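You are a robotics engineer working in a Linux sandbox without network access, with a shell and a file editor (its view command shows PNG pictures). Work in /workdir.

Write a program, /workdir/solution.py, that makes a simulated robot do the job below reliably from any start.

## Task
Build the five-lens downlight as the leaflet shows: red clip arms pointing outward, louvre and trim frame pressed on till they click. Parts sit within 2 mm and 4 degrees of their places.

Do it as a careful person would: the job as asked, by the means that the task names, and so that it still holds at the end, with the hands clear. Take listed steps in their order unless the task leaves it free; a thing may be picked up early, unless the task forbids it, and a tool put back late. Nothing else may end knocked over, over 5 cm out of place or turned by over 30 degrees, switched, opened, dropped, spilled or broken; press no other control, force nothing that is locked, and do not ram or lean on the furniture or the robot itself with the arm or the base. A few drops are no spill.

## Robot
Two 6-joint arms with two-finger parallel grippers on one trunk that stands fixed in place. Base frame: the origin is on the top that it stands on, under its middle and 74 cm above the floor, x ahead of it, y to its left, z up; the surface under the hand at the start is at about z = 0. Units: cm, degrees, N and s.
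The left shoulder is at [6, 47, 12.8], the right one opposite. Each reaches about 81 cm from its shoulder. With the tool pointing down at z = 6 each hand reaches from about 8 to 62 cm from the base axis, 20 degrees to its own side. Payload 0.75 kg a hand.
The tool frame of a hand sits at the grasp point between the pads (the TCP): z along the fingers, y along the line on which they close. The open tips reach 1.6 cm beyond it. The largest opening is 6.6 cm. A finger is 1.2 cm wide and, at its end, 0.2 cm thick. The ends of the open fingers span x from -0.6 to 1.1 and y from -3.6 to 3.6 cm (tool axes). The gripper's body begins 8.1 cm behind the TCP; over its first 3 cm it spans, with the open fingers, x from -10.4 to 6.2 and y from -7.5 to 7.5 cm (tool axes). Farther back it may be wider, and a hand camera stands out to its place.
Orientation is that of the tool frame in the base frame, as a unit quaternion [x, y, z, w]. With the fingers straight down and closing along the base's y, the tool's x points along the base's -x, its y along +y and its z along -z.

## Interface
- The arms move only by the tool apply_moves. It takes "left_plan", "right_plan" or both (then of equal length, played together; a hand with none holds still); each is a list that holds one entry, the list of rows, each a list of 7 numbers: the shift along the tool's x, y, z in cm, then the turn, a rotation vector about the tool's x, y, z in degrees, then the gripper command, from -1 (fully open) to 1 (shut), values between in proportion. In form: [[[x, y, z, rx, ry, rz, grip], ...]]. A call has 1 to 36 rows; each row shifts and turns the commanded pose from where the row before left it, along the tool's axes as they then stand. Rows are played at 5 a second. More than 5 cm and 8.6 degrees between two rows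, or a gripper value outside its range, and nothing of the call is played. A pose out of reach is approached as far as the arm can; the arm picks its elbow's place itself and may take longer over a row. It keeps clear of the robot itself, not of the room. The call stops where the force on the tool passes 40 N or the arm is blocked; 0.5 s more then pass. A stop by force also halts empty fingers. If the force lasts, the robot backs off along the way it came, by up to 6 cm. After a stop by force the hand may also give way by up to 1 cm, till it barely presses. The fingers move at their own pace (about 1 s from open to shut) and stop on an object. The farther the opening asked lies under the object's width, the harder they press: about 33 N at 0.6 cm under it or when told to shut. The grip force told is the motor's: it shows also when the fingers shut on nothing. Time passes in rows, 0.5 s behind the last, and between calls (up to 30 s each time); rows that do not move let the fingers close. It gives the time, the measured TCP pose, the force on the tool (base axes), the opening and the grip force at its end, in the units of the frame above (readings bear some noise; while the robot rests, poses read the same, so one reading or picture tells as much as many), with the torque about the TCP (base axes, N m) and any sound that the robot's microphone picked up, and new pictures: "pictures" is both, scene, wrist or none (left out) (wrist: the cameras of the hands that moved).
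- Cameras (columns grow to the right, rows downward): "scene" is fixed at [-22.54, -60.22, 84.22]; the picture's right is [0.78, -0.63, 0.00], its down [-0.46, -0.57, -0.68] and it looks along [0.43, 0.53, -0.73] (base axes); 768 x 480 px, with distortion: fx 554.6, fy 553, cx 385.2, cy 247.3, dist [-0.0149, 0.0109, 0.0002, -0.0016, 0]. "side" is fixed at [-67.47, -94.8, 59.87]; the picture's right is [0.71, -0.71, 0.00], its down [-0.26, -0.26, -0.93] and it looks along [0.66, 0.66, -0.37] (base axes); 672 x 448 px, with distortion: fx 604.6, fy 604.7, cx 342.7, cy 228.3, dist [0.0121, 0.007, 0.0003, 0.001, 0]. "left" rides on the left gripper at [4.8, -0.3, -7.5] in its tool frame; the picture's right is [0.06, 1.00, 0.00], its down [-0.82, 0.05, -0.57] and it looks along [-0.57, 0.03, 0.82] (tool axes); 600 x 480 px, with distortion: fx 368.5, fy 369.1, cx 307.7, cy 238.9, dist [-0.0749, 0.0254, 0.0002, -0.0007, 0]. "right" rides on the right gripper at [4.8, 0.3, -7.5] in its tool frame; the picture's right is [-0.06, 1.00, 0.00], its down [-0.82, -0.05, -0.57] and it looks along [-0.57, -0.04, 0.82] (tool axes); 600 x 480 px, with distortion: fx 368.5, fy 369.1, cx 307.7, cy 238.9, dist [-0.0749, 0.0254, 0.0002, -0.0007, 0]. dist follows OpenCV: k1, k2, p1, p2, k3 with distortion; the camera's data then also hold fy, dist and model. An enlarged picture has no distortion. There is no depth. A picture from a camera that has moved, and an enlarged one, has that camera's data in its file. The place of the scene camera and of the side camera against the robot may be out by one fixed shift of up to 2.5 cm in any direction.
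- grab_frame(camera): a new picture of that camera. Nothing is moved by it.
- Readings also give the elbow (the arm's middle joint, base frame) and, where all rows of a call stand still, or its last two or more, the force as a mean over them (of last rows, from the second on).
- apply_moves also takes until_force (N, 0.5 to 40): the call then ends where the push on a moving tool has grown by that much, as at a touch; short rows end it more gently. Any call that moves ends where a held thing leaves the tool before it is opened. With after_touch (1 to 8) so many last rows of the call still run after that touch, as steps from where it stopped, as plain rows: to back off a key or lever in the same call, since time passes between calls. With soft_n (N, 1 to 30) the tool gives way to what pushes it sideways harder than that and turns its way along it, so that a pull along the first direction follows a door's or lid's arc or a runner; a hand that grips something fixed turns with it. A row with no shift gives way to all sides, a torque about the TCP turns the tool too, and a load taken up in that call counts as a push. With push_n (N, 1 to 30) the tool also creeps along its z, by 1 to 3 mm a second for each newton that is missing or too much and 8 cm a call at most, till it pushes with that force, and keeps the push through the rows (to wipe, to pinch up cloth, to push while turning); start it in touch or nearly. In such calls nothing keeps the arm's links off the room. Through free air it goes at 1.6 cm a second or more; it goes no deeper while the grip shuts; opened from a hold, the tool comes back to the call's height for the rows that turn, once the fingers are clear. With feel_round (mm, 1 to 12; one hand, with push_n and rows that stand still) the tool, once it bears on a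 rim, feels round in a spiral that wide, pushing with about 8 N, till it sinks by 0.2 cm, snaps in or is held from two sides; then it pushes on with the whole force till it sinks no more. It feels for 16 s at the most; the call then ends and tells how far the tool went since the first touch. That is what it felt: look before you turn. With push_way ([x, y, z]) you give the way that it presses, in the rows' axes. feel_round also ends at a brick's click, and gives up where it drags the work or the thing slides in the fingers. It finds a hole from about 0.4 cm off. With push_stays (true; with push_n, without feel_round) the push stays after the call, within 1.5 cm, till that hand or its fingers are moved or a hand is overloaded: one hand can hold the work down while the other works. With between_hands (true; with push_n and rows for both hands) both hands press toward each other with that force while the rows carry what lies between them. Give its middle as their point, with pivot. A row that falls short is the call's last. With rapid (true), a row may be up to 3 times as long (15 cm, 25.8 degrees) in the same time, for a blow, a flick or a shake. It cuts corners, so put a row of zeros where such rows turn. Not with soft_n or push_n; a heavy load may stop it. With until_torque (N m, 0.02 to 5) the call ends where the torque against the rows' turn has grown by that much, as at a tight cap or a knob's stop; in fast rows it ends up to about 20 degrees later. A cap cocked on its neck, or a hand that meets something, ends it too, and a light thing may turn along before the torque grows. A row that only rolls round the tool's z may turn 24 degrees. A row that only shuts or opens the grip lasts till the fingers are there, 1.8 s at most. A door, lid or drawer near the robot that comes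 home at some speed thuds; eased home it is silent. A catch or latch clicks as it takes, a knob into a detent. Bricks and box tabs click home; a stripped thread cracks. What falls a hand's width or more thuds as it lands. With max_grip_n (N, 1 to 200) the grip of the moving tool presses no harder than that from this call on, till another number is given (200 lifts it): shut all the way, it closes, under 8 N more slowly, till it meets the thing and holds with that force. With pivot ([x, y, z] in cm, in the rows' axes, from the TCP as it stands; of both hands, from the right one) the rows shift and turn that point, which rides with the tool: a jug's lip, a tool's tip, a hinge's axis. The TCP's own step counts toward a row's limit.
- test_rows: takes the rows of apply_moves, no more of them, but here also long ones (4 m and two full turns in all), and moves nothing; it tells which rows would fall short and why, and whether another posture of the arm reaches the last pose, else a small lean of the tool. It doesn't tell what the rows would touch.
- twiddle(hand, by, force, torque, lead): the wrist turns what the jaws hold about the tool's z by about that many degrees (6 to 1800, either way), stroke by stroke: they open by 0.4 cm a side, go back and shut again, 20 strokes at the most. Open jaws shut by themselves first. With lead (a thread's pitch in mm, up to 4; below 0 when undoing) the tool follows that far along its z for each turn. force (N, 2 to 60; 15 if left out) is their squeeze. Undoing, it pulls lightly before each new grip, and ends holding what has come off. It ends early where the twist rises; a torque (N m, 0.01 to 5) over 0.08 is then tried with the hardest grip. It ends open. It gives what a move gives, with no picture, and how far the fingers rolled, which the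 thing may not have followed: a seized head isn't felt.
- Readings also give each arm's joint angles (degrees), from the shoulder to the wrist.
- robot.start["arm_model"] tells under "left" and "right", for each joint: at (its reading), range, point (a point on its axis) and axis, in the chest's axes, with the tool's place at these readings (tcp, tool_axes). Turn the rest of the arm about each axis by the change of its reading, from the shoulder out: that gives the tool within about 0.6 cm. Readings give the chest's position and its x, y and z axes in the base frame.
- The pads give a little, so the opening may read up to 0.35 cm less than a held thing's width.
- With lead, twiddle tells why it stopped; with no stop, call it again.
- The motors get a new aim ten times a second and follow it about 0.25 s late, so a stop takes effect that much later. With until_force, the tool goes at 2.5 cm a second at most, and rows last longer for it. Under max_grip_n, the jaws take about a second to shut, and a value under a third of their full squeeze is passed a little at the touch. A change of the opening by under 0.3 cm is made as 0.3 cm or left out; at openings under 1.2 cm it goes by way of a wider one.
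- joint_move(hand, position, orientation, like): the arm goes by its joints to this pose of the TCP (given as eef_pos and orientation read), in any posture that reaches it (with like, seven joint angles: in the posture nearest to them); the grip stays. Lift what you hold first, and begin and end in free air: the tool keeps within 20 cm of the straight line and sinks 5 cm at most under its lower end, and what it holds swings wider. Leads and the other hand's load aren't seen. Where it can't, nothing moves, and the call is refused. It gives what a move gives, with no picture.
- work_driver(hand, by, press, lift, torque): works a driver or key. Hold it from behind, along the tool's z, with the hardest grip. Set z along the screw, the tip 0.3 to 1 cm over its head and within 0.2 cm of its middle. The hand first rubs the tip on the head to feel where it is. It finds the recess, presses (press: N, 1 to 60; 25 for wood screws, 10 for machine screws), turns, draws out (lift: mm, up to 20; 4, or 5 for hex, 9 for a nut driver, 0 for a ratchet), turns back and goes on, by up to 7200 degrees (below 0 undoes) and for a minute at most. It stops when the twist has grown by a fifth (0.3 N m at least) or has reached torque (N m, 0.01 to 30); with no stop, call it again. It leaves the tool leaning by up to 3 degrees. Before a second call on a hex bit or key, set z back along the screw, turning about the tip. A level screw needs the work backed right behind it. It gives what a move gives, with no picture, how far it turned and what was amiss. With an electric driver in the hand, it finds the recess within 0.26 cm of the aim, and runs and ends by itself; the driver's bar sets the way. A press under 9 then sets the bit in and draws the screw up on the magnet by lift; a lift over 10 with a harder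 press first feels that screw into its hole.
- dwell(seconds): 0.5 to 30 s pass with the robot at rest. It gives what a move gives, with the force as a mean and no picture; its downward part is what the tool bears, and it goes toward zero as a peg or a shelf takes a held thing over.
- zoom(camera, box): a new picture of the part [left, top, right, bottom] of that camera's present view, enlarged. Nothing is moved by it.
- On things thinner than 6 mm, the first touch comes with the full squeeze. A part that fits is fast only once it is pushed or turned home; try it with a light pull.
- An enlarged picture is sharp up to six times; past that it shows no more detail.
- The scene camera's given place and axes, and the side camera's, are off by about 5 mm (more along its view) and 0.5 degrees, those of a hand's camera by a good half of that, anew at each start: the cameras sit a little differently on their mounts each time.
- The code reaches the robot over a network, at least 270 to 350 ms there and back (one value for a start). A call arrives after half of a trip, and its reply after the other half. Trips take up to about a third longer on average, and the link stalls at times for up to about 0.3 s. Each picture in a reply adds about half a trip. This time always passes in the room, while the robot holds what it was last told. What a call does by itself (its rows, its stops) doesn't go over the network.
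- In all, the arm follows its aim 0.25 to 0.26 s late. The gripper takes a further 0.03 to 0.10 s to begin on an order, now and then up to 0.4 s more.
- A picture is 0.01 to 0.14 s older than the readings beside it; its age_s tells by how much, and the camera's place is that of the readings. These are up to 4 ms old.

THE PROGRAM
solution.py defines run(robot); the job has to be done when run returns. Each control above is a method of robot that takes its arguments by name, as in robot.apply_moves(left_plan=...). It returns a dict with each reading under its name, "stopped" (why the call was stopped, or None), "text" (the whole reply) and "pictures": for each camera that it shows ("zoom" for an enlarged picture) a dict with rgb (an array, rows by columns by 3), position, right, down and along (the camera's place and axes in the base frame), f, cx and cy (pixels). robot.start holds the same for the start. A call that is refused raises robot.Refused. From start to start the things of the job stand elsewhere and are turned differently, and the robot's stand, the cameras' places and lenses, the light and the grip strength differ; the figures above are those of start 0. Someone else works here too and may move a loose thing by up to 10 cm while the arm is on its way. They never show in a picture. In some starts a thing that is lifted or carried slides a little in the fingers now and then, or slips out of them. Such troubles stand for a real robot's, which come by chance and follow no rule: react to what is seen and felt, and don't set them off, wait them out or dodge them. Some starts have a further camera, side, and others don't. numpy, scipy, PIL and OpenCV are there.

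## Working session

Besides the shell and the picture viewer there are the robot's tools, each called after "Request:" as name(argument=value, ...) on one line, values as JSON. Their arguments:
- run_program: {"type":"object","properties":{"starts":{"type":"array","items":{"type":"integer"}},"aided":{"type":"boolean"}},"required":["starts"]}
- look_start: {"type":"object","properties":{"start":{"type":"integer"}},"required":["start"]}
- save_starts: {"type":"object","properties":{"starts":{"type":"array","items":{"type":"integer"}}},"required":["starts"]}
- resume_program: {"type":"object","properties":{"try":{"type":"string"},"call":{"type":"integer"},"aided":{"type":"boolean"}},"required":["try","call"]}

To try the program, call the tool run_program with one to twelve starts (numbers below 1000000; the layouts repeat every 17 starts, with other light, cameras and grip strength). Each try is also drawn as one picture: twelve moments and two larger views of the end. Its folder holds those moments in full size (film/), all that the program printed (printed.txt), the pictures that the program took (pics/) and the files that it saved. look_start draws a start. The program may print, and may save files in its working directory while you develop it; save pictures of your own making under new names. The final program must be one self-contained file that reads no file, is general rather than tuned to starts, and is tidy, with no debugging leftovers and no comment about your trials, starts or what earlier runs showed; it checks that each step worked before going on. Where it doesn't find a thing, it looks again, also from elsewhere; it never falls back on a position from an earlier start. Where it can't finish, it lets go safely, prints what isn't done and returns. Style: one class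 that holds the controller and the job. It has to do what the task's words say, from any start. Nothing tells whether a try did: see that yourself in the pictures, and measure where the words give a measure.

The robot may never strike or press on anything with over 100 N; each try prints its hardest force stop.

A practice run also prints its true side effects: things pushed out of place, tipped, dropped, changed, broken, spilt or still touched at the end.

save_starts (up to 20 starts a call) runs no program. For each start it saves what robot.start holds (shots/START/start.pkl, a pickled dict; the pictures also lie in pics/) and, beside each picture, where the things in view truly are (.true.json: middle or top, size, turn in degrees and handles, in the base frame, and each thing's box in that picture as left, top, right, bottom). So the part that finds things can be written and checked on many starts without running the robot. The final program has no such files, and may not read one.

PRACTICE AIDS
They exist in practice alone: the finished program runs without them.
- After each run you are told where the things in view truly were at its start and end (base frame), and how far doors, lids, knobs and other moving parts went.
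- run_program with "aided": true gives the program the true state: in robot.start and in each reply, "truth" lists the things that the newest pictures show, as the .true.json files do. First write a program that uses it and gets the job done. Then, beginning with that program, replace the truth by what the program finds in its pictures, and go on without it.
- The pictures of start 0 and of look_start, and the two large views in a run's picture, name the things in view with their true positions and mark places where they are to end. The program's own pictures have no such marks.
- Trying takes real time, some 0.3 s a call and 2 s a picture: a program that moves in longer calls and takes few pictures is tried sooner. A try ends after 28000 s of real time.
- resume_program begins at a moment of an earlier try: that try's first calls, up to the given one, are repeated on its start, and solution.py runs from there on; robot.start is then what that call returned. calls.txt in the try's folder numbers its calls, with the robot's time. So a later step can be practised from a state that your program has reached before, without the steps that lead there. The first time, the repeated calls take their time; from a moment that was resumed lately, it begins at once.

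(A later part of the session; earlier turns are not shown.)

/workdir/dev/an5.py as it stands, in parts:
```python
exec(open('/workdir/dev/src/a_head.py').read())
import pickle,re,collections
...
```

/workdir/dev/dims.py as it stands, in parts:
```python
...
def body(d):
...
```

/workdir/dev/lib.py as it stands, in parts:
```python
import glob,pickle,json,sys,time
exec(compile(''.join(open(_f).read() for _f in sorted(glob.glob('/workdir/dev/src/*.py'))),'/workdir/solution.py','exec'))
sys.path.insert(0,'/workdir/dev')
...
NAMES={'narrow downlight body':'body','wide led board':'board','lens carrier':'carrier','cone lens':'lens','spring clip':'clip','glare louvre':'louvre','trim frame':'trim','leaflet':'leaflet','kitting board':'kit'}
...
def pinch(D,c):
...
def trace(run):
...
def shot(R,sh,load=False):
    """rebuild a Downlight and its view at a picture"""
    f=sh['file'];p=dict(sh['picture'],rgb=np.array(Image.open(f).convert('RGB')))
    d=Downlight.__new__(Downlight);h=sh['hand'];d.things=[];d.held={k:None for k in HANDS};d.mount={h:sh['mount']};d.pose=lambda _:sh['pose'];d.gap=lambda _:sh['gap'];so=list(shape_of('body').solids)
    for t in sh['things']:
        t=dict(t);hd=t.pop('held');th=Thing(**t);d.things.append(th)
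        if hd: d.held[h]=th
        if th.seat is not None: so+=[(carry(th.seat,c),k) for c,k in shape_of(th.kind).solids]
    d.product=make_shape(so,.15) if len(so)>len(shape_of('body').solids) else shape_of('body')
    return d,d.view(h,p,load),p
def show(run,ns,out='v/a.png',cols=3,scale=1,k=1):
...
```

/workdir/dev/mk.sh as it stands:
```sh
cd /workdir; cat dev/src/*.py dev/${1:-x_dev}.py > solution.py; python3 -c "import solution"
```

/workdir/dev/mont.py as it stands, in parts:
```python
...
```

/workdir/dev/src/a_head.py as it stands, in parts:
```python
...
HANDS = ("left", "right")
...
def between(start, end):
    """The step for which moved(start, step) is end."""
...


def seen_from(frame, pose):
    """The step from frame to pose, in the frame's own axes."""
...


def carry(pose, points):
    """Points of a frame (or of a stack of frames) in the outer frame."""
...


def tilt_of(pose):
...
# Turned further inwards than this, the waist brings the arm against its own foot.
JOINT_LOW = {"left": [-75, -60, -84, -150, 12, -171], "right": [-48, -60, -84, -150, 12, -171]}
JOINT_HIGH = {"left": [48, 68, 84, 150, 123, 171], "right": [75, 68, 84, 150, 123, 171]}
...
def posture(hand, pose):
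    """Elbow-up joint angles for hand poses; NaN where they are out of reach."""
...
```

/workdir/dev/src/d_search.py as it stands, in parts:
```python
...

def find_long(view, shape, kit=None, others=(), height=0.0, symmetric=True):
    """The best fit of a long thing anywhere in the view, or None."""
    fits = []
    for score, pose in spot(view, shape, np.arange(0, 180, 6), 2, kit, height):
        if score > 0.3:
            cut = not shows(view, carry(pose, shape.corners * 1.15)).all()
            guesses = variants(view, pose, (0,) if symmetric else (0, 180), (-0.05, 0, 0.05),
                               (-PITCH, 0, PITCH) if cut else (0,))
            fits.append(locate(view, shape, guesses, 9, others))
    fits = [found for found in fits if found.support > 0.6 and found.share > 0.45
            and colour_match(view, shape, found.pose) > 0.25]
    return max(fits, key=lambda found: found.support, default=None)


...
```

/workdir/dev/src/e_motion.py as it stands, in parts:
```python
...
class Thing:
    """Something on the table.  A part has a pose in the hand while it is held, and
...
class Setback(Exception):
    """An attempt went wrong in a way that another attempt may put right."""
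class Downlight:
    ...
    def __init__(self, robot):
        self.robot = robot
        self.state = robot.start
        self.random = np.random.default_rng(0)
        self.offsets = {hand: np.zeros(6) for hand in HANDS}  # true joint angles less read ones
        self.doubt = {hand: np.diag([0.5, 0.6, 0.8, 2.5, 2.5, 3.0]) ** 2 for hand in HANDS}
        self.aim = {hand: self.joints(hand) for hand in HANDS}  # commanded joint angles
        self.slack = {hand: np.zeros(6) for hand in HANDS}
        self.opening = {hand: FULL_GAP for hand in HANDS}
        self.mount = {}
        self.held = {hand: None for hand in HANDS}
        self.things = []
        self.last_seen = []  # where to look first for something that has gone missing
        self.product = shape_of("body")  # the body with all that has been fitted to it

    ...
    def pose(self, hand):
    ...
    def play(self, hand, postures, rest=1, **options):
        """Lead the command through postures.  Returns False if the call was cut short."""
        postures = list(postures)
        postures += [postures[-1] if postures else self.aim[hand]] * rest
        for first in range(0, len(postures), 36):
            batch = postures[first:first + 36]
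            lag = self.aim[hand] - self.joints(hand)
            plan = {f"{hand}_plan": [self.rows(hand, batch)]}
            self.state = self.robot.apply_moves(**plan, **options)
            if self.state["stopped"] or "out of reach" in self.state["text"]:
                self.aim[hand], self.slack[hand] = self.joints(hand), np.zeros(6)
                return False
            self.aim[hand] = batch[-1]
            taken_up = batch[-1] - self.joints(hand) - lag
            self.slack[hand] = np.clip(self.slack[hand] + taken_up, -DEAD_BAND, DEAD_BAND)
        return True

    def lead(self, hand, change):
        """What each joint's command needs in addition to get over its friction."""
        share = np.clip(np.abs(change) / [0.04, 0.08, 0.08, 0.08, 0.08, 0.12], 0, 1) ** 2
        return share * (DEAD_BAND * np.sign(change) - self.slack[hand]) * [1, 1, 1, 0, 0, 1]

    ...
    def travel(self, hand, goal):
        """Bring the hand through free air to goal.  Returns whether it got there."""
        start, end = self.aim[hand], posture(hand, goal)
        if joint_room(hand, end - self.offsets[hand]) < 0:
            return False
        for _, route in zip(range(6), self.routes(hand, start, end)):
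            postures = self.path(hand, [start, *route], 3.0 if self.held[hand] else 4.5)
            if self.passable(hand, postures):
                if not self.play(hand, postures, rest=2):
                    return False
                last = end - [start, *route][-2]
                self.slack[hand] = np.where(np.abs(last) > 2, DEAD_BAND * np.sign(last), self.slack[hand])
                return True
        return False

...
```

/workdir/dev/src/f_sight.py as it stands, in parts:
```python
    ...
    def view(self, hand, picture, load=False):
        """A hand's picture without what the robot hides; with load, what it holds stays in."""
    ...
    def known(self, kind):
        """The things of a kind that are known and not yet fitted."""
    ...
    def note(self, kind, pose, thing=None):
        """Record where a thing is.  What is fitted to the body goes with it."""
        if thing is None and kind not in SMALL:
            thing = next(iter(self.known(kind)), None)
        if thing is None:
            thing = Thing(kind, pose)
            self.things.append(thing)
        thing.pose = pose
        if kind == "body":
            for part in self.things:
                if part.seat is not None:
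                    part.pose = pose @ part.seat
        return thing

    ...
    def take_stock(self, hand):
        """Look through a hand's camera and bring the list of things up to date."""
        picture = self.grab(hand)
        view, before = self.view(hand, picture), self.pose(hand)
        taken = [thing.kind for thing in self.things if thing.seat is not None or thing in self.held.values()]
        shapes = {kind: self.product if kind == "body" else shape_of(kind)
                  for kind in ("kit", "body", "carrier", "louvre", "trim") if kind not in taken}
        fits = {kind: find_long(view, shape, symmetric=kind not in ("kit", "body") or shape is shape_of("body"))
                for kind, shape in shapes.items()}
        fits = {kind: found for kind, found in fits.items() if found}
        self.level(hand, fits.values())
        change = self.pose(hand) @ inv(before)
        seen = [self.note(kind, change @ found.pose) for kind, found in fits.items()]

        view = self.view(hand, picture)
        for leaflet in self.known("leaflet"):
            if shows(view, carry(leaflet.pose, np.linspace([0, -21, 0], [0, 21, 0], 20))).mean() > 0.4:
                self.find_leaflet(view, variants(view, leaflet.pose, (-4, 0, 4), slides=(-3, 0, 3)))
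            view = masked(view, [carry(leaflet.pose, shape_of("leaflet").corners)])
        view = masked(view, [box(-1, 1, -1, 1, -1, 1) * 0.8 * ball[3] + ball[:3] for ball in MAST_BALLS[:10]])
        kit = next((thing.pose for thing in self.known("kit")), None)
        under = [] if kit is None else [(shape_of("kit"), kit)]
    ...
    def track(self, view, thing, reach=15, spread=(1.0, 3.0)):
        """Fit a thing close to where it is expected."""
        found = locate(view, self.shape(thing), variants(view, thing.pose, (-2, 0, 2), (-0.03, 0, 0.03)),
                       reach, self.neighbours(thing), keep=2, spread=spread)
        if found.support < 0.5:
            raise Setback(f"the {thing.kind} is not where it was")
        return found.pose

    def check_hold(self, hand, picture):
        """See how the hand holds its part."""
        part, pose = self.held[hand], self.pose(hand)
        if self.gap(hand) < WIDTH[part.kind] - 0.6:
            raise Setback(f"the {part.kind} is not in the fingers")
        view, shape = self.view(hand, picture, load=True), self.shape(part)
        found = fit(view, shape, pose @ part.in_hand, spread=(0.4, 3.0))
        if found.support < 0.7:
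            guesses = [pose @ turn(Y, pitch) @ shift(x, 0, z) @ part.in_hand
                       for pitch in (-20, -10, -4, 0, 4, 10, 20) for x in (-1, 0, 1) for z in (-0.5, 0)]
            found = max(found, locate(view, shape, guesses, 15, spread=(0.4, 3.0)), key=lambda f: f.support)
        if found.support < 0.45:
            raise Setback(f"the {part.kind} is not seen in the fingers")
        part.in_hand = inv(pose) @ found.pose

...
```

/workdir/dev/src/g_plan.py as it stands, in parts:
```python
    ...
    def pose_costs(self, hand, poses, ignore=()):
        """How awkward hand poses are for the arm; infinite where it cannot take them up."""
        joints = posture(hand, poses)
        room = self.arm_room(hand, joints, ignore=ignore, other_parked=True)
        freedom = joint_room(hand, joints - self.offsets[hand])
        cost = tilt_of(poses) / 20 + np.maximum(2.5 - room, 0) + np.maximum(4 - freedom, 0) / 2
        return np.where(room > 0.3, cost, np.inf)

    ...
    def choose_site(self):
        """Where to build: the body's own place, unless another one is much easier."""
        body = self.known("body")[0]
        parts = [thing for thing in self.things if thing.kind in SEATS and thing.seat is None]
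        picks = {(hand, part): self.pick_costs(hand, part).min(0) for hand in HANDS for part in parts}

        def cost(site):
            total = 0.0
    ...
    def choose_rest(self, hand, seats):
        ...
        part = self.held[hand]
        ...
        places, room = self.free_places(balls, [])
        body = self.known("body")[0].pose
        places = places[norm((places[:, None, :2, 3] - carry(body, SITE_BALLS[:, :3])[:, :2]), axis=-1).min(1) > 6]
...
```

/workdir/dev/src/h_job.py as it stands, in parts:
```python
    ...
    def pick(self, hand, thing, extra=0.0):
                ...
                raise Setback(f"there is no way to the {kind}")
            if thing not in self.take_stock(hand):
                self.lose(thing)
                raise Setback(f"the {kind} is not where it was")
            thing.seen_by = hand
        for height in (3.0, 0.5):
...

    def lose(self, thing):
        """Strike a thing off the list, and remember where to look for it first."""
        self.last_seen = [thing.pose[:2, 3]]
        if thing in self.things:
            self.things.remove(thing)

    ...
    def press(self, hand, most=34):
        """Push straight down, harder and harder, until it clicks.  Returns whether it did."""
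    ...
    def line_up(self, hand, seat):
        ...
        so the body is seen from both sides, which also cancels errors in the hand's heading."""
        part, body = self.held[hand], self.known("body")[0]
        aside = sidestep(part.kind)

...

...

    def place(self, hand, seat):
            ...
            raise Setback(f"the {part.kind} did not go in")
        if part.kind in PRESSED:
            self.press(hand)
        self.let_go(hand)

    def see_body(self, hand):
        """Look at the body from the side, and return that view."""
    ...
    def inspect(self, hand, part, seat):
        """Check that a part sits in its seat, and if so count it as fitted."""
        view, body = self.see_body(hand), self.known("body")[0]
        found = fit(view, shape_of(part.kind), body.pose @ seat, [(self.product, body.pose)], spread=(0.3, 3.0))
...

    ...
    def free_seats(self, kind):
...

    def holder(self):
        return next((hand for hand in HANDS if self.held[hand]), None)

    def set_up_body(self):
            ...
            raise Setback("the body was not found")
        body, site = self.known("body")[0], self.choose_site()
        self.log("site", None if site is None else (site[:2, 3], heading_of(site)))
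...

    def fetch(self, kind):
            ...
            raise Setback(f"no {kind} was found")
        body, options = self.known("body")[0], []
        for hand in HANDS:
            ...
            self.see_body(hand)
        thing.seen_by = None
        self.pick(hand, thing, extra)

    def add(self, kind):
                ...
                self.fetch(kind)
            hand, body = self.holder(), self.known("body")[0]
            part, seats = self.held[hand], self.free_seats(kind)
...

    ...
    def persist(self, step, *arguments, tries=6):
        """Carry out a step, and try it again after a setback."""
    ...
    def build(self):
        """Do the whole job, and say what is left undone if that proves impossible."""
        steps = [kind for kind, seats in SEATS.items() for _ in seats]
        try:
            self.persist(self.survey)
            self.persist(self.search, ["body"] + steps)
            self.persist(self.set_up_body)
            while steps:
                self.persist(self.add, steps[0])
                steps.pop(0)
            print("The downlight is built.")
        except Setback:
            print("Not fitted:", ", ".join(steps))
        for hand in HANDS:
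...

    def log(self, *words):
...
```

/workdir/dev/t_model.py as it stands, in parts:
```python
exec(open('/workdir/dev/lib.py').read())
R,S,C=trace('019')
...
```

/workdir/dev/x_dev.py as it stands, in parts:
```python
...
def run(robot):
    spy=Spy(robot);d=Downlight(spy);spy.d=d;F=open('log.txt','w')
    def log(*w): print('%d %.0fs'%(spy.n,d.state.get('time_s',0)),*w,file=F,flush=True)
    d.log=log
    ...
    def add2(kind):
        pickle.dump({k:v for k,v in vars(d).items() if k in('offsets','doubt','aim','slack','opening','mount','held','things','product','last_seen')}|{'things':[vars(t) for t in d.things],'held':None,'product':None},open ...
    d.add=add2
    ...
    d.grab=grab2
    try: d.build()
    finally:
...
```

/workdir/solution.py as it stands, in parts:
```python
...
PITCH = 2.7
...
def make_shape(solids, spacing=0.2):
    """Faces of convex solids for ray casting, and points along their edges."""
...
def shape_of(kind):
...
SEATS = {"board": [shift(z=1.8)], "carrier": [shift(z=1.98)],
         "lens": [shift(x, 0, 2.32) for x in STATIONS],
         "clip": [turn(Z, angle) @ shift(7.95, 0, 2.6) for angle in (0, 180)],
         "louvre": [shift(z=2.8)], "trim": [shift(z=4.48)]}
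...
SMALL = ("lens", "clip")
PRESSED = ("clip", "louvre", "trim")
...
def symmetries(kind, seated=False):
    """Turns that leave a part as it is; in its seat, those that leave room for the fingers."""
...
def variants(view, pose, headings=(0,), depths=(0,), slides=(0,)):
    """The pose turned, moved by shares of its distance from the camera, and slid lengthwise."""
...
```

```bash
cd /workdir && python3 - <<'E'
def sub(f,*pairs):
    p='dev/src/'+f;s=open(p).read()
    for a,b in zip(pairs[::2],pairs[1::2]):
        assert s.count(a)==1,(f,a,s.count(a));s=s.replace(a,b)
    open(p,'w').write(s)
open('dev/sub.py','w').write('''def sub(f,*pairs):
    p='/workdir/dev/src/'+f;s=open(p).read()
    for a,b in zip(pairs[::2],pairs[1::2]):
        assert s.count(a)==1,(f,a,s.count(a));s=s.replace(a,b)
    open(p,'w').write(s)
''')
sub('a_head.py','[-75, -60, -84, -150, 12, -171], "right": [-48, -60, -84,','[-75, -60, -68, -150, 12, -171], "right": [-48, -60, -68,')
sub('e_motion.py','''        self.slack = {hand: np.zeros(6) for hand in HANDS}
''','''        self.slack = {hand: np.zeros(6) for hand in HANDS}
        self.aim_known = {hand: False for hand in HANDS}
''','''                self.aim[hand], self.slack[hand] = self.joints(hand), np.zeros(6)
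                return False
''','''                self.aim[hand], self.slack[hand] = self.joints(hand), np.zeros(6)
                self.aim_known[hand] = False
                return False
''','''    def lead(self, hand, change):''','''    def reset_aim(self, hand):
        """Command the pose that the hand has, since rows only ever add to the command."""
        joints = self.joints(hand)
        try:
            self.state = self.robot.joint_move(hand=hand, position=self.state[f"{hand}_eef_pos"],
                                               orientation=self.state[f"{hand}_orientation"])
        except self.robot.Refused:
            return
        self.aim[hand], self.aim_known[hand] = joints, True

    def lead(self, hand, change):''','''        start, end = self.aim[hand], posture(hand, goal)
''','''        if not self.aim_known[hand]:
            self.reset_aim(hand)
        start, end = self.aim[hand], posture(hand, goal)
''','''        self.things = []
''','''        self.things = []
        self.body = Thing("body", np.eye(4))
''')
sub('g_plan.py','''        cost = tilt_of(poses) / 20 + np.maximum(2.5 - room, 0) + np.maximum(4 - freedom, 0) / 2
''','''        stretch = np.maximum(-38 - joints[..., 2], 0) / 12
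        cost = tilt_of(poses) / 20 + np.maximum(2.5 - room, 0) + np.maximum(4 - freedom, 0) / 2 + stretch ** 2
''','body = self.known("body")[0]\n        parts','body = self.body\n        parts','body = self.known("body")[0].pose','body = self.body.pose')
sub('d_search.py','''def find_long(view, shape, kit=None, others=(), height=0.0, symmetric=True):
    """The best fit of a long thing anywhere in the view, or None."""''','''def find_long(view, shape, kit=None, others=(), height=0.0, facing=None):
    """The best fit of a long thing anywhere in the view, or None.  If its ends differ, facing
    lists the directions along which its x axis may roughly lie."""''','''            guesses = variants(view, pose, (0,) if symmetric else (0, 180), (-0.05, 0, 0.05),
                               (-PITCH, 0, PITCH) if cut else (0,))''','''            headings = [180 * (way @ pose[:3, X] < 0) for way in facing] if facing else [0]
            guesses = variants(view, pose, headings, (-0.05, 0, 0.05), (-PITCH, 0, PITCH) if cut else (0,))''')
sub('f_sight.py','''        if thing is None and kind not in SMALL:
            thing = next(iter(self.known(kind)), None)
        if thing is None:
            thing = Thing(kind, pose)
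            self.things.append(thing)
        thing.pose = pose
''','''        if thing is None and kind not in SMALL:
            thing = self.body if kind == "body" else next(iter(self.known(kind)), None)
        thing = thing or Thing(kind, pose)
        if thing not in self.things:
            self.things.append(thing)
        thing.pose = pose
''','''        fits = {kind: find_long(view, shape, symmetric=kind not in ("kit", "body") or shape is shape_of("body"))
                for kind, shape in shapes.items()}
''','''        facing = {"kit": [np.ones(3), -np.ones(3)], "body": [self.body.pose[:3, X]]}
        fits = {kind: find_long(view, shape, facing=facing.get(kind)) for kind, shape in shapes.items()}
''','''        seen = [self.note(kind, change @ found.pose) for kind, found in fits.items()]
''','''        poses = {kind: change @ found.pose for kind, found in fits.items()}
        if "body" in poses and self.body.seen_by:
            if norm(between(self.body.pose, poses["body"]) / [1, 1, 2, 9, 9, 4]) < 2.5:
                poses["body"] = self.body.pose
            else:
                self.body.seen_by = None
        seen = [self.note(kind, pose) for kind, pose in poses.items()]
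''','if found.support < 0.5:\n            raise Setback(f"the {thing.kind} is not where it was")','self.log("  track", thing.kind, round(found.support, 2), seen_from(thing.pose, found.pose))\n        if found.support < 0.45:\n            raise Setback(f"the {thing.kind} is not where it was")',
'''        if found.support < 0.45:
            raise Setback(f"the {part.kind} is not seen''','''        self.log("  hold", round(found.support, 2), seen_from(pose @ part.in_hand, found.pose))
        if found.support < 0.45:
            raise Setback(f"the {part.kind} is not seen''')
sub('h_job.py','''            if thing not in self.take_stock(hand):
                self.lose(thing)
                raise Setback(f"the {kind} is not where it was")
''','''            if thing not in self.take_stock(hand):
                self.lose(thing)
                self.note(kind, self.track(self.view(hand, self.state["pictures"][hand]), thing, 30), thing)
''','part, body = self.held[hand], self.known("body")[0]','part, body = self.held[hand], self.body','''            body = self.known("body")[0]
            target''','''            body = self.body
            target''','view, body = self.see_body(hand), self.known("body")[0]','view, body = self.see_body(hand), self.body','body, site = self.known("body")[0], self.choose_site()','body, site = self.body, self.choose_site()','body, options = self.known("body")[0], []','body, options = self.body, []','hand, body = self.holder(), self.known("body")[0]','hand, body = self.holder(), self.body',
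'''        if thing in self.things:
            self.things.remove(thing)''','''        thing.seen_by = None
        if thing in self.things:
            self.things.remove(thing)''',
'''        steps = [kind for kind, seats in SEATS.items() for _ in seats]
        try:
            self.persist(self.survey)
            self.persist(self.search, ["body"] + steps)
            self.persist(self.set_up_body)
            while steps:
                self.persist(self.add, steps[0])
                steps.pop(0)
            print("The downlight is built.")
        except Setback:
            print("Not fitted:", ", ".join(steps))''','''        try:
            self.persist(self.survey)
            self.persist(self.search, ["body"] + self.to_do())
            self.persist(self.set_up_body)
            while self.to_do():
                self.persist(self.add, self.to_do()[0])
            print("The downlight is built.")
        except Setback:
            print("Not fitted:", ", ".join(self.to_do()))''','''    def holder(self):''','''    def to_do(self):
        return [kind for kind in SEATS for _ in self.free_seats(kind)]

    def holder(self):''','''        if part.kind in PRESSED:
            self.press(hand)''','''        if part.kind in PRESSED:
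            self.press(hand, 10 if part.kind == "clip" else 34)''')
p='dev/x_dev.py';s=open(p).read()
s=s.replace("'offsets','doubt','aim','slack','opening','mount','held','things','product','last_seen')}|{'things':[vars(t) for t in d.things],'held':None,'product':None}","'offsets','doubt','aim','aim_known','slack','opening','mount','last_seen')}|{'things':[dict(vars(t),held=[h for h in HANDS if d.held[h] is t]) for t in d.things]}")
s=s.replace("    try: d.build()","""    if CK:
        import base64
        c=pickle.loads(base64.b64decode(CK));T=c.pop('things');c.pop('held',0);c.pop('product',0);vars(d).update(c);so=list(d.product.solids)
        for t in T:
            hs=t.pop('held',[]);t=Thing(**t);d.things.append(t)
            for h in hs: d.held[h]=t
            if t.kind=='body': d.body=t
            if t.seat is not None:
                t.seat=min((s@y for s in SEATS[t.kind] for y in symmetries(t.kind,True)),key=lambda s:norm(s-t.seat));so+=[(carry(t.seat,a),k) for a,k in shape_of(t.kind).solids]
        d.product=make_shape(so,.15);d.survey=d.set_up_body=lambda:None
    try: d.build()""")
s=s.replace("def log(*w): print('%d %.0fs'%(spy.n,d.state.get('time_s',0)),*w,file=F,flush=True)","def log(*w): print('%d %.0fs'%(spy.n,d.state.get('time_s',0)),*w,file=F,flush=True)")
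open(p,'w').write(s)
open('dev/mk.sh','w').write('''cd /workdir; cat dev/src/*.py dev/${1:-x_dev}.py > solution.py
if [ -n "$2" ]; then echo "CK='$(base64 -w0 $2)'" >> solution.py; else echo "CK=None" >> solution.py; fi
python3 -c "import solution"
''')
p='dev/lib.py';s=open(p).read()
s=s.replace("        if hd: d.held[h]=th\n","        if hd: d.held[h]=th\n        if th.kind=='body': d.body=th\n")
open(p,'w').write(s)
E
sed -n '660,668p' runs/019_start11/calls.txt | cut -c1-150; ls runs/019_start11/ck*; sh dev/mk.sh x_dev runs/019_start11/ck_666.pkl
```

```text
660 1146.1 s apply_moves
661 1147.6 s apply_moves
662 1149.5 s apply_moves
663 1151.3 s apply_moves
664 1151.7 s test_rows
665 1156.0 s apply_moves
666 1157.0 s apply_moves
667 1159.2 s test_rows
668 1163.4 s apply_moves
runs/019_start11/ck_134.pkl
runs/019_start11/ck_188.pkl
runs/019_start11/ck_238.pkl
runs/019_start11/ck_300.pkl
runs/019_start11/ck_328.pkl
runs/019_start11/ck_338.pkl
runs/019_start11/ck_370.pkl
runs/019_start11/ck_413.pkl
runs/019_start11/ck_454.pkl
runs/019_start11/ck_481.pkl
runs/019_start11/ck_511.pkl
runs/019_start11/ck_566.pkl
runs/019_start11/ck_666.pkl
runs/019_start11/ck_702.pkl
runs/019_start11/ck_716.pkl
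runs/019_start11/ck_719.pkl
runs/019_start11/ck_768.pkl
runs/019_start11/ck_83.pkl
```

Request:
resume_program(try="019_start11", call=666, aided=true)

```text
start 11: the program ran to its end; ended at 2391 s after 487 calls; force stops 2, the hardest at 41 N; side effects: none; picture: runs/022_start11/film.png
truly, at the start (base frame, cm): narrow downlight body middle [35.2, 7.4, 1.4], turned 168.0 degrees; wide led board middle [31.5, 24.2, 1.7], turned -90.0 degrees; lens carrier middle [10.1, -27.0, 0.7], turned -152.0 degrees; cone lens middle [20.5, 13.7, 0.8], turned -98.0 degrees; cone lens middle [39.4, 38.5, 0.8], turned -83.0 degrees; cone lens middle [17.2, 1.5, 0.8], turned -49.0 degrees; cone lens middle [18.7, 27.9, 0.8], turned 95.0 degrees; cone lens middle [30.7, -7.4, 0.8], turned -96.0 degrees; spring clip middle [26.2, -0.8, 0.3], turned -28.0 degrees; spring clip middle [45.8, 26.2, 0.3], turned -13.0 degrees; glare louvre middle [27.3, -19.5, 1.3], turned 154.0 degrees; trim frame middle [53.3, -37.9, 0.6], turned 84.0 degrees; kitting board middle [31.5, 24.2, 1.0], turned -90.0 degrees
truly, at the end (base frame, cm): narrow downlight body middle [36.4, -1.9, 1.4], turned -90.0 degrees; wide led board middle [36.4, -1.8, 2.0], turned 89.0 degrees; lens carrier middle [36.4, -1.9, 2.7], turned 89.0 degrees; cone lens middle [36.5, 0.8, 3.1], turned -177.0 degrees; cone lens middle [36.5, 3.5, 3.1], turned 152.0 degrees; cone lens middle [36.4, -4.6, 3.1], turned -119.0 degrees; cone lens middle [36.4, -1.9, 3.1], turned -115.0 degrees; cone lens middle [36.4, -7.4, 3.1], turned -63.0 degrees; spring clip middle [36.3, -11.4, 2.0], turned -90.0 degrees; spring clip middle [36.5, 7.5, 2.0], turned 90.0 degrees; glare louvre middle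 [36.4, -1.9, 4.1], turned -91.0 degrees; trim frame middle [33.9, -1.2, 2.7], turned 88.0 degrees; kitting board middle [31.5, 24.2, 1.0], turned -90.0 degrees
Setback: there is no way to the body.
Setback: the trim did not go in.
Setback: the body cannot be seen.
Setback: no trim was found.
Setback: no trim was found.
Setback: no trim was found.
Not fitted: trim
```

```bash
cd /workdir && cut -c1-220 runs/022_start11/log.txt | head -70
```

```text
0 1157s == add louvre
0 1157s fetch louvre right 0.8 [ 28.43 -20.46  -0.05]
7 1170s   track body 0.61 [ 0.4   0.56 -0.01  0.21 -0.26 -2.33]
15 1188s   track louvre 0.82 [ 0.04 -0.03 -0.02  0.07  0.12  0.04]
18 1192s   track louvre 0.73 [-0.01  0.   -0.03 -0.22  0.16 -0.01]
27 1206s   hold 0.65 [-0.01 -0.16  0.05 -4.11 -0.11  0.01]
27 1206s in hand [-0.02  0.08  1.04  4.24 -0.18 -0.05] 3.32
30 1212s   hold 0.49 [ 0.03 -0.01  0.03 -0.19 -0.27 -0.07]
30 1212s   track body 0.63 [-0.21 -0.06 -0.06 -1.9   0.01  0.13]
32 1216s   hold 0.59 [-0.01  0.   -0.01 -0.03  0.2   0.06]
32 1216s   track body 0.52 [ 0.03 -0.05  0.13 -1.13 -0.17  0.14]
34 1220s   hold 0.47 [-0.02  0.   -0.03  0.14  0.22  0.  ]
34 1220s   track body 0.7 [ 0.27  0.08 -0.05  0.94  0.13 -0.12]
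34 1220s two sides [ 0.27  0.08 -0.05  0.94  0.13 -0.12]
44 1234s entry [-0.04  0.05 -1.31  0.63 -0.46 -0.09]
50 1242s lowered 0.47838180122249696 [ 0.17 -0.01 -0.18  0.84 -1.36 -0.08] 0
51 1243s press 4 [-0.   -0.01 -0.   -0.16  0.01 -0.08] [-4.1, -3.6, 11.7] 0
52 1244s press 7 [ 0.   -0.01 -0.01 -0.   -0.    0.  ] [1.7, 4.8, 17.2] 0
53 1246s press 10 [-0.01 -0.02 -0.01  0.08 -0.08 -0.08] [3.7, 5.7, 19.7] 0
54 1247s press 13 [-0.01 -0.02 -0.01 -0.    0.   -0.08] [-6.9, -7.4, 18.4] 0
55 1248s press 16 [-0.   -0.02 -0.02 -0.08  0.08 -0.09] [-7.4, -8.8, 20.3] 0
56 1248s REPLY None ['heard: snap', 'stops so far: 1, the hardest at 41 N']
56 1250s press 19 [-0.05 -0.07 -0.14 -0.16  0.17 -0.09] [-3.3, -2.3, 26.1] 0
57 1251s press 22 [-0.06 -0.06 -0.14 -0.16  0.17 -0.09] [0.6, 2.6, 30.7] 0
58 1252s press 25 [-0.06 -0.07 -0.14 -0.16  0.17 -0.09] [3.2, 6.1, 34.2] 0
59 1253s press 28 [-0.06 -0.07 -0.14 -0.16  0.17 -0.09] [1.7, 3.2, 35.9] 0
60 1253s REPLY stopped in row 2 (right hand): the force on the tool passed its limit at 40 N (the readings are from after the stop); the commanded pose is now the measured one ['stops so far: 2, the hardest at 41 N', 'st
67 1267s   track body 0.56 [ 0.01  0.22 -0.03  2.92  0.09  0.51]
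67 1267s inspect louvre 0.72 [ 0.03 -0.    0.05 -0.05  0.26 -0.5 ]
67 1267s == add trim
67 1267s fetch trim right 1.6 [ 53.3  -38.99  -0.07]
73 1286s   track trim 0.91 [ 0.04 -0.01 -0.02  0.67  0.08  0.06]
76 1290s   track trim 0.81 [-0.   -0.03 -0.02  0.11 -0.08 -0.06]
84 1302s   hold 0.76 [ 0.04  0.01  0.   -0.47  0.1  -0.04]
84 1302s in hand [  0.11  -0.01   0.48   0.38 -10.03  -0.24] 5.31
86 1302s REPLY stopped in row 5 (right hand): the held thing left the tool; the commanded pose is now the measured one ['stops so far: 2, the hardest at 41 N', 'stopped in row 5 (right hand): the held thing left the tool
86 1305s SETBACK there is no way to the body
87 1306s == add trim
91 1311s fetch trim right 1.8 [ 53.87 -35.71   0.14]
96 1329s   track trim 0.91 [ 0.02 -0.   -0.03  0.21 -0.04  0.04]
98 1332s   track trim 0.81 [-0.02 -0.01  0.01 -0.22  0.09  0.16]
109 1347s   hold 0.73 [ 0.03  0.01 -0.01  0.01 -0.11 -0.27]
109 1347s in hand [ 0.03 -0.01  0.41  0.18 -9.74 -0.14] 5.31
112 1354s   hold 0.74 [ 0.   -0.    0.    0.02 -0.01 -0.01]
112 1354s   track body 0.53 [ 0.05  0.11 -0.    0.75  0.16 -0.06]
114 1357s   hold 0.69 [ 0.01 -0.    0.   -0.27  0.04 -0.  ]
114 1357s   track body 0.54 [ 0.18  0.13 -0.1   0.57  0.77  0.08]
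116 1362s   hold 0.78 [-0.    0.    0.01 -0.03 -0.07  0.03]
116 1362s   track body 0.51 [-0.56  0.1   0.51  0.42  1.67 -1.18]
116 1362s two sides [-0.56  0.1   0.51  0.42  1.67 -1.18]
123 1373s entry [-0.01 -0.   -1.29 -0.21  0.02 -0.04]
128 1379s lowered 1.2980059543287892 [ 0.05  0.04 -1.   -0.05 -0.15  0.02] 0
129 1381s SETBACK the trim did not go in
129 1381s == add trim
129 1381s in hand [ 0.01 -0.02  0.39  0.46 -9.7  -0.19] 5.31
132 1385s   hold 0.71 [-0.8   0.02 -0.54  0.31 -2.37 -0.26]
132 1385s   track body 0.56 [ 0.31 -0.09 -0.28 -0.   -0.9  -0.01]
134 1388s   hold 0.72 [-0.02 -0.    0.01 -0.24 -0.1  -0.01]
134 1388s   track body 0.59 [-0.21 -0.14  0.14 -0.85 -0.53 -0.17]
136 1393s   hold 0.75 [-0.01  0.01 -0.01  0.13 -0.02  0.04]
136 1393s   track body 0.51 [-0.38 -0.    0.24  0.    0.66  0.08]
136 1393s two sides [-0.38 -0.    0.24  0.    0.66  0.08]
139 1399s entry [ 0.01  0.02 -1.42 -0.34  0.45 -0.16]
146 1408s lowered 0.7815824475074633 [ 0.06  0.08 -0.48 -0.58  0.69 -0.  ] 0
147 1409s press 4 [ 0.   -0.   -0.   -0.08 -0.08 -0.  ] [2.0, 2.9, 9.7] 0
148 1410s press 7 [ 0.   -0.01 -0.   -0.17 -0.17  0.15] [-2.2, -1.7, 9.1] 0
149 1412s press 10 [ 0.   -0.01 -0.   -0.17 -0.17  0.15] [-0.1, 0.7, 13.9] 0
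150 1413s press 13 [ 0.01 -0.03 -0.01 -0.42 -0.41  0.3 ] [2.1, 4.7, 16.9] 0
151 1414s press 16 [-0.   -0.04 -0.03 -0.58 -0.57  0.45] [0.5, 3.1, 17.5] 0
152 1416s press 19 [ 0.02 -0.06 -0.05 -0.68 -0.68  0.77] [2.9, 8.6, 21.7] 0
```

View /workdir/runs/022_start11/film.png

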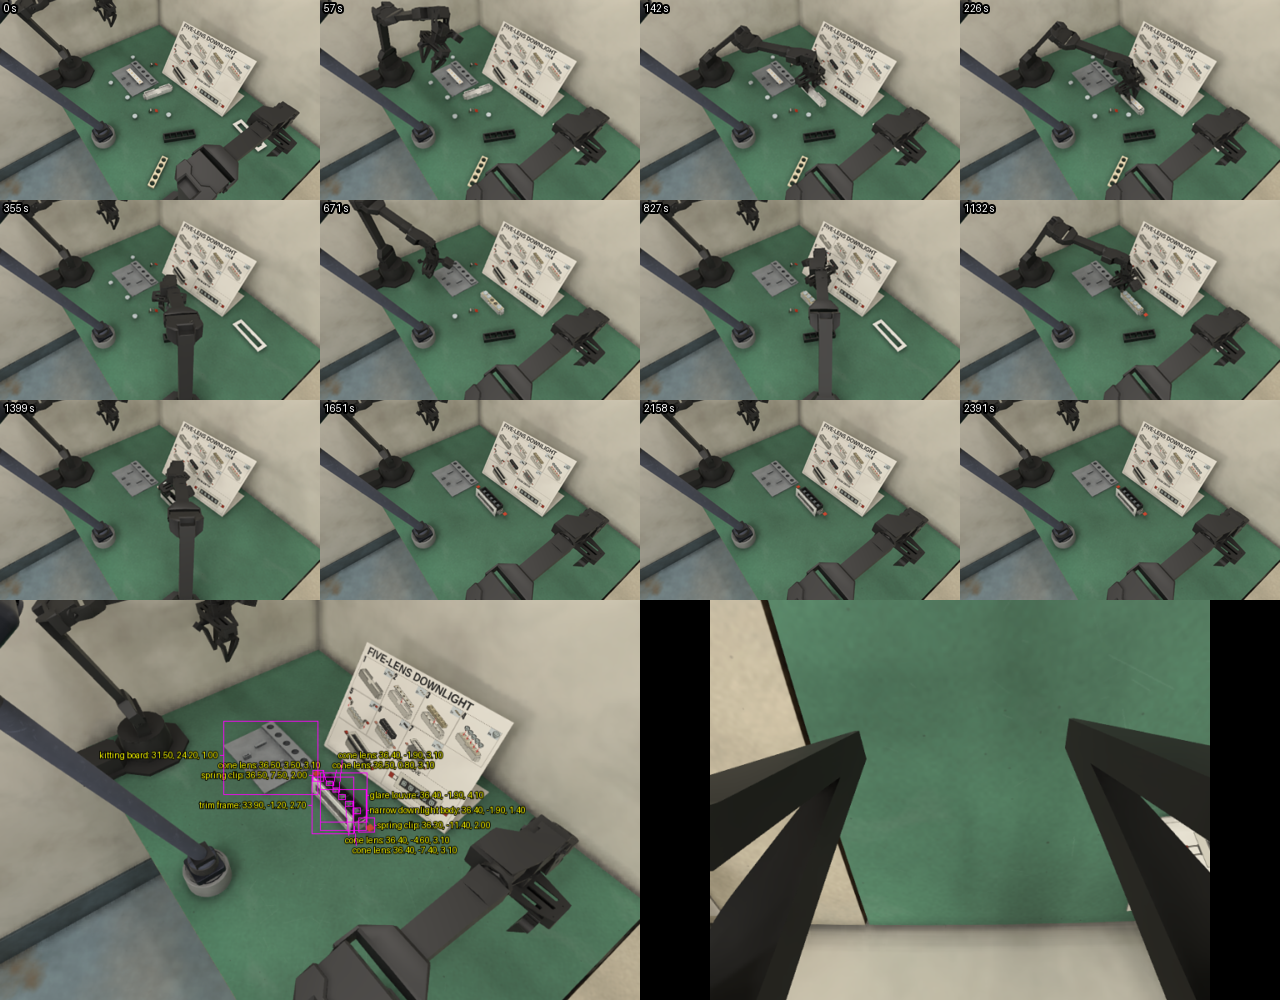

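```bash
cd /workdir && cut -c1-220 runs/022_start11/log.txt | sed -n '71,90p'; cat > /tmp/a.py <<'E'
exec(open('/workdir/dev/lib.py').read())
R,S,C=trace('022')
print([s['n'] for s in S][:30])
for n,k,o,aim in C:
    if 116<=n<=166 and k=='apply_moves':
        P=pinch(o,'right');T={NAMES[t['name']]:t for t in o.get('truth',[]) if t['name'] in NAMES}
        print(n,P[:3,3],o['right_finger_gap'],[(T[k]['centre'],T[k]['yaw'],T[k]['tilt'],T[k]['foot_top_z']) for k in('louvre','trim') if k in T])
show('022',[27,34,67,114,116,136])
E
python3 /tmp/a.py
```

```text
153 1417s press 22 [-0.   -0.12 -0.25 -0.93 -0.77  1.01] [2.3, 7.5, 21.7] 0
154 1418s press 25 [ 0.01 -0.2  -0.41 -1.26 -0.78  1.33] [6.1, 14.7, 22.8] 0
155 1419s press 28 [ 0.05 -0.6  -1.07 -1.99 -0.53  1.6 ] [4.9, 12.2, 19.9] 0
156 1421s press 31 [-0.12 -2.35 -3.64 -5.81  1.73  1.33] [6.5, 13.2, 12.9] 0
157 1422s press 34 [-0.11 -2.39 -3.66 -5.98  1.4   1.56] [9.0, 15.0, 15.8] 0
164 1435s   track body 0.41 [-0.54 -0.39  0.04 -2.03 -0.01  0.5 ]
233 1631s SETBACK the body cannot be seen
233 1631s == add trim
277 1752s REPLY stopped in row 5 (left hand): the arm was blocked (upper arm on something outside); the commanded pose is now the measured one ['stops so far: 3, the hardest at 41 N', 'stopped in row 5 (left hand): the a
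280 1756s REPLY stopped in row 3 (left hand): the arm was blocked (upper arm on something outside); the commanded pose is now the measured one ['stops so far: 4, the hardest at 41 N', 'stopped in row 3 (left hand): the a
316 1864s SETBACK no trim was found
316 1864s == add trim
363 2010s REPLY stopped in row 6 (left hand): the arm was blocked; the commanded pose is now the measured one ['stops so far: 5, the hardest at 41 N', 'stopped in row 6 (left hand): the arm was blocked; the commanded pos
366 2014s REPLY stopped in row 4 (left hand): the arm was blocked (upper arm on something outside); the commanded pose is now the measured one ['stops so far: 6, the hardest at 41 N', 'stopped in row 4 (left hand): the a
369 2017s REPLY stopped in row 4 (left hand): the arm was blocked (upper arm on something outside); the commanded pose is now the measured one ['stops so far: 7, the hardest at 41 N', 'stopped in row 4 (left hand): the a
402 2138s SETBACK no trim was found
402 2138s == add trim
446 2272s REPLY stopped in row 5 (left hand): the arm was blocked; the commanded pose is now the measured one ['stops so far: 8, the hardest at 41 N', 'stopped in row 5 (left hand): the arm was blocked; the commanded pos
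449 2276s REPLY stopped in row 3 (left hand): the arm was blocked (upper arm on something outside); the commanded pose is now the measured one ['stops so far: 9, the hardest at 41 N', 'stopped in row 3 (left hand): the a
452 2279s REPLY stopped in row 3 (left hand): the arm was blocked; the commanded pose is now the measured one ['stops so far: 10, the hardest at 41 N', 'stopped in row 3 (left hand): the arm was blocked; the commanded po
[7, 10, 15, 18, 27, 30, 32, 34, 67, 70, 73, 76, 84, 91, 94, 96, 98, 109, 112, 114, 116, 132, 134, 136, 164, 165, 168, 174, 177, 180]
116 [43.08 -3.88  7.67] 5.31 [([36.6, -2.5, 4.1], -91.0, 0, [2.8, 5.4]), ([42.9, -3.3, 7.8], 90.0, 2, [7.1, 8.6])]
117 [36.7  -3.4   7.71] 5.31 [([36.6, -2.5, 4.1], -91.0, 0, [2.8, 5.4]), ([36.5, -2.8, 7.9], 89.0, 2, [7.1, 8.7])]
118 [36.9  -3.46  6.39] 5.31 [([36.6, -2.5, 4.1], -91.0, 0, [2.8, 5.4]), ([36.7, -2.9, 6.1], 89.0, 2, [5.2, 6.9])]
119 [36.84 -3.52  6.23] 5.31 [([36.6, -2.5, 4.1], -91.0, 0, [2.8, 5.4]), ([36.6, -2.9, 5.9], 89.0, 1, [5.1, 6.7])]
120 [36.83 -3.52  6.22] 5.31 [([36.6, -2.5, 4.1], -91.0, 0, [2.8, 5.4]), ([36.6, -2.9, 5.9], 89.0, 2, [5.1, 6.7])]
121 [36.86 -3.4   6.21] 5.31 [([36.6, -2.5, 4.1], -91.0, 0, [2.8, 5.4]), ([36.6, -2.8, 5.9], 89.0, 2, [5.0, 6.8])]
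122 [36.86 -3.4   6.19] 5.31 [([36.6, -2.5, 4.1], -91.0, 0, [2.8, 5.4]), ([36.6, -2.8, 5.9], 89.0, 2, [5.0, 6.7])]
123 [36.86 -3.44  6.17] 5.31 [([36.6, -2.5, 4.1], -91.0, 0, [2.8, 5.4]), ([36.6, -2.8, 5.9], 89.0, 2, [5.0, 6.7])]
124 [36.81 -3.47  5.9 ] 5.31 [([36.6, -2.5, 4.1], -91.0, 0, [2.8, 5.4]), ([36.6, -2.8, 5.6], 89.0, 4, [4.4, 6.7])]
125 [36.82 -3.48  5.9 ] 5.31 [([36.6, -2.5, 4.1], -91.0, 0, [2.8, 5.4]), ([36.6, -2.8, 5.6], 89.0, 4, [4.4, 6.7])]
126 [36.82 -3.46  5.89] 5.31 [([36.6, -2.5, 4.1], -91.0, 0, [2.8, 5.4]), ([36.6, -2.8, 5.6], 89.0, 4, [4.4, 6.7])]
127 [36.82 -3.46  5.89] 5.31 [([36.6, -2.5, 4.1], -91.0, 0, [2.8, 5.4]), ([36.6, -2.8, 5.6], 89.0, 4, [4.4, 6.7])]
128 [36.8  -3.49  5.88] 5.31 [([36.6, -2.5, 4.1], -91.0, 0, [2.8, 5.4]), ([36.6, -2.9, 5.6], 89.0, 4, [4.4, 6.7])]
129 [36.65 -3.73  9.54] 5.31 [([36.5, -2.5, 4.1], -91.0, 0, [2.8, 5.4]), ([36.4, -3.1, 9.2], 89.0, 2, [8.3, 10.2])]
131 [30.76 -3.63  9.5 ] 5.31 [([36.5, -2.5, 4.1], -91.0, 0, [2.8, 5.4]), ([30.4, -2.9, 9.2], 89.0, 2, [8.2, 10.1])]
132 [30.73 -3.63  9.5 ] 5.31 [([36.5, -2.5, 4.1], -91.0, 0, [2.8, 5.4]), ([30.4, -2.9, 9.2], 89.0, 2, [8.2, 10.1])]
133 [30.84 -2.47  7.98] 5.31 [([36.5, -2.5, 4.1], -91.0, 0, [2.8, 5.4]), ([30.5, -1.8, 7.6], 89.0, 1, [6.9, 8.4])]
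134 [30.85 -2.45  7.98] 5.31 [([36.5, -2.5, 4.1], -91.0, 0, [2.8, 5.4]), ([30.5, -1.8, 7.7], 89.0, 1, [6.9, 8.4])]
135 [42.91 -2.8   8.18] 5.31 [([36.5, -2.5, 4.1], -91.0, 0, [2.8, 5.4]), ([42.7, -2.2, 7.8], 89.0, 0, [7.2, 8.5])]
136 [42.93 -2.8   8.18] 5.31 [([36.5, -2.5, 4.1], -91.0, 0, [2.8, 5.4]), ([42.7, -2.2, 7.8], 89.0, 0, [7.2, 8.5])]
137 [36.89 -2.32  8.02] 5.31 [([36.5, -2.5, 4.1], -91.0, 0, [2.8, 5.4]), ([36.6, -1.7, 7.6], 89.0, 1, [7.0, 8.3])]
138 [36.82 -2.37  6.8 ] 5.31 [([36.5, -2.5, 4.1], -91.0, 0, [2.8, 5.4]), ([36.5, -1.7, 6.5], 89.0, 1, [5.8, 7.2])]
139 [36.82 -2.37  6.81] 5.31 [([36.5, -2.5, 4.1], -91.0, 0, [2.8, 5.4]), ([36.5, -1.7, 6.5], 89.0, 1, [5.8, 7.2])]
140 [36.64 -2.56  6.54] 5.31 [([36.5, -2.5, 4.1], -91.0, 0, [2.8, 5.4]), ([36.4, -1.9, 6.2], 89.0, 0, [5.6, 6.8])]
141 [36.73 -2.45  6.37] 5.31 [([36.5, -2.5, 4.1], -91.0, 0, [2.8, 5.4]), ([36.5, -1.8, 6.0], 89.0, 0, [5.4, 6.7])]
142 [36.78 -2.41  6.19] 5.31 [([36.5, -2.5, 4.1], -91.0, 0, [2.8, 5.4]), ([36.5, -1.8, 5.8], 89.0, 1, [5.0, 6.6])]
143 [36.77 -2.44  5.87] 5.31 [([36.5, -2.5, 4.1], -91.0, 0, [2.8, 5.4]), ([36.5, -1.8, 5.5], 89.0, 4, [4.4, 6.7])]
144 [36.77 -2.43  5.86] 5.31 [([36.5, -2.5, 4.1], -91.0, 0, [2.8, 5.4]), ([36.5, -1.8, 5.5], 89.0, 4, [4.4, 6.7])]
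145 [36.77 -2.44  5.87] 5.31 [([36.5, -2.5, 4.1], -91.0, 0, [2.8, 5.4]), ([36.5, -1.8, 5.5], 89.0, 4, [4.4, 6.7])]
146 [36.77 -2.43  5.87] 5.31 [([36.5, -2.5, 4.1], -91.0, 0, [2.8, 5.4]), ([36.5, -1.8, 5.5], 89.0, 4, [4.4, 6.7])]
147 [36.77 -2.43  5.86] 5.31 [([36.5, -2.5, 4.1], -91.0, 0, [2.8, 5.4]), ([36.5, -1.8, 5.5], 89.0, 4, [4.4, 6.7])]
148 [36.77 -2.44  5.86] 5.31 [([36.5, -2.5, 4.1], -91.0, 0, [2.8, 5.4]), ([36.5, -1.8, 5.5], 89.0, 4, [4.4, 6.7])]
149 [36.77 -2.44  5.86] 5.31 [([36.5, -2.5, 4.1], -91.0, 0, [2.8, 5.4]), ([36.5, -1.8, 5.5], 89.0, 4, [4.4, 6.7])]
150 [36.78 -2.46  5.85] 5.3 [([36.5, -2.5, 4.1], -91.0, 0, [2.8, 5.4]), ([36.5, -1.8, 5.5], 89.0, 4, [4.4, 6.7])]
151 [36.77 -2.48  5.83] 5.3 [([36.5, -2.5, 4.1], -91.0, 0, [2.8, 5.4]), ([36.5, -1.8, 5.5], 89.0, 4, [4.4, 6.7])]
152 [36.79 -2.5   5.81] 5.31 [([36.5, -2.5, 4.1], -91.0, 0, [2.8, 5.4]), ([36.5, -1.8, 5.5], 89.0, 4, [4.4, 6.7])]
153 [36.77 -2.56  5.62] 5.31 [([36.5, -2.5, 4.1], -91.0, 0, [2.8, 5.4]), ([36.5, -1.8, 5.5], 89.0, 4, [4.4, 6.7])]
154 [36.79 -2.63  5.45] 5.32 [([36.5, -2.5, 4.1], -91.0, 0, [2.8, 5.4]), ([36.5, -1.9, 5.5], 89.0, 4, [4.4, 6.7])]
155 [36.83 -3.03  4.81] 5.3 [([36.5, -2.5, 4.1], -91.0, 0, [2.8, 5.4]), ([36.5, -1.9, 5.5], 89.0, 4, [4.4, 6.7])]
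156 [36.65 -4.78  2.3 ] 4.7 [([36.4, -2.7, 4.1], -90.0, 0, [2.8, 5.4]), ([36.4, -2.8, 5.2], 90.0, 0, [4.6, 5.8])]
157 [36.66 -4.82  2.28] 4.69 [([36.4, -2.7, 4.1], -90.0, 0, [2.8, 5.4]), ([36.4, -2.8, 5.2], 90.0, 0, [4.6, 5.8])]
158 [36.39 -3.21  3.52] 4.69 [([36.4, -1.9, 4.1], -91.0, 0, [2.8, 5.4]), ([36.2, -1.3, 6.6], 89.0, 3, [5.5, 7.6])]
159 [36.43 -3.12  3.74] 6.3 [([36.4, -1.9, 4.1], -91.0, 0, [2.8, 5.4]), ([35.6, -1.1, 5.7], 87.0, 38, [2.4, 8.9])]
160 [36.36 -3.16  6.32] 6.29 [([36.4, -1.9, 4.1], -91.0, 0, [2.8, 5.4]), ([33.9, -1.2, 2.7], 88.0, 86, [-0.1, 5.4])]
161 [36.33 -3.2  11.27] 6.29 [([36.4, -1.9, 4.1], -91.0, 0, [2.8, 5.4]), ([33.9, -1.2, 2.7], 88.0, 86, [-0.1, 5.4])]
163 [35.61 -3.58 12.36] 6.59 [([36.4, -1.9, 4.1], -91.0, 0, [2.8, 5.4]), ([33.9, -1.2, 2.7], 88.0, 86, [-0.1, 5.4])]
164 [35.6  -3.56 12.37] 6.59 [([36.4, -1.9, 4.1], -91.0, 0, [2.8, 5.4]), ([33.9, -1.2, 2.7], 88.0, 86, [-0.1, 5.4])]
165 [35.6  -3.53 12.37] 6.59 [([36.4, -1.9, 4.1], -91.0, 0, [2.8, 5.4]), ([33.9, -1.2, 2.7], 88.0, 86, [-0.1, 5.4])]
```

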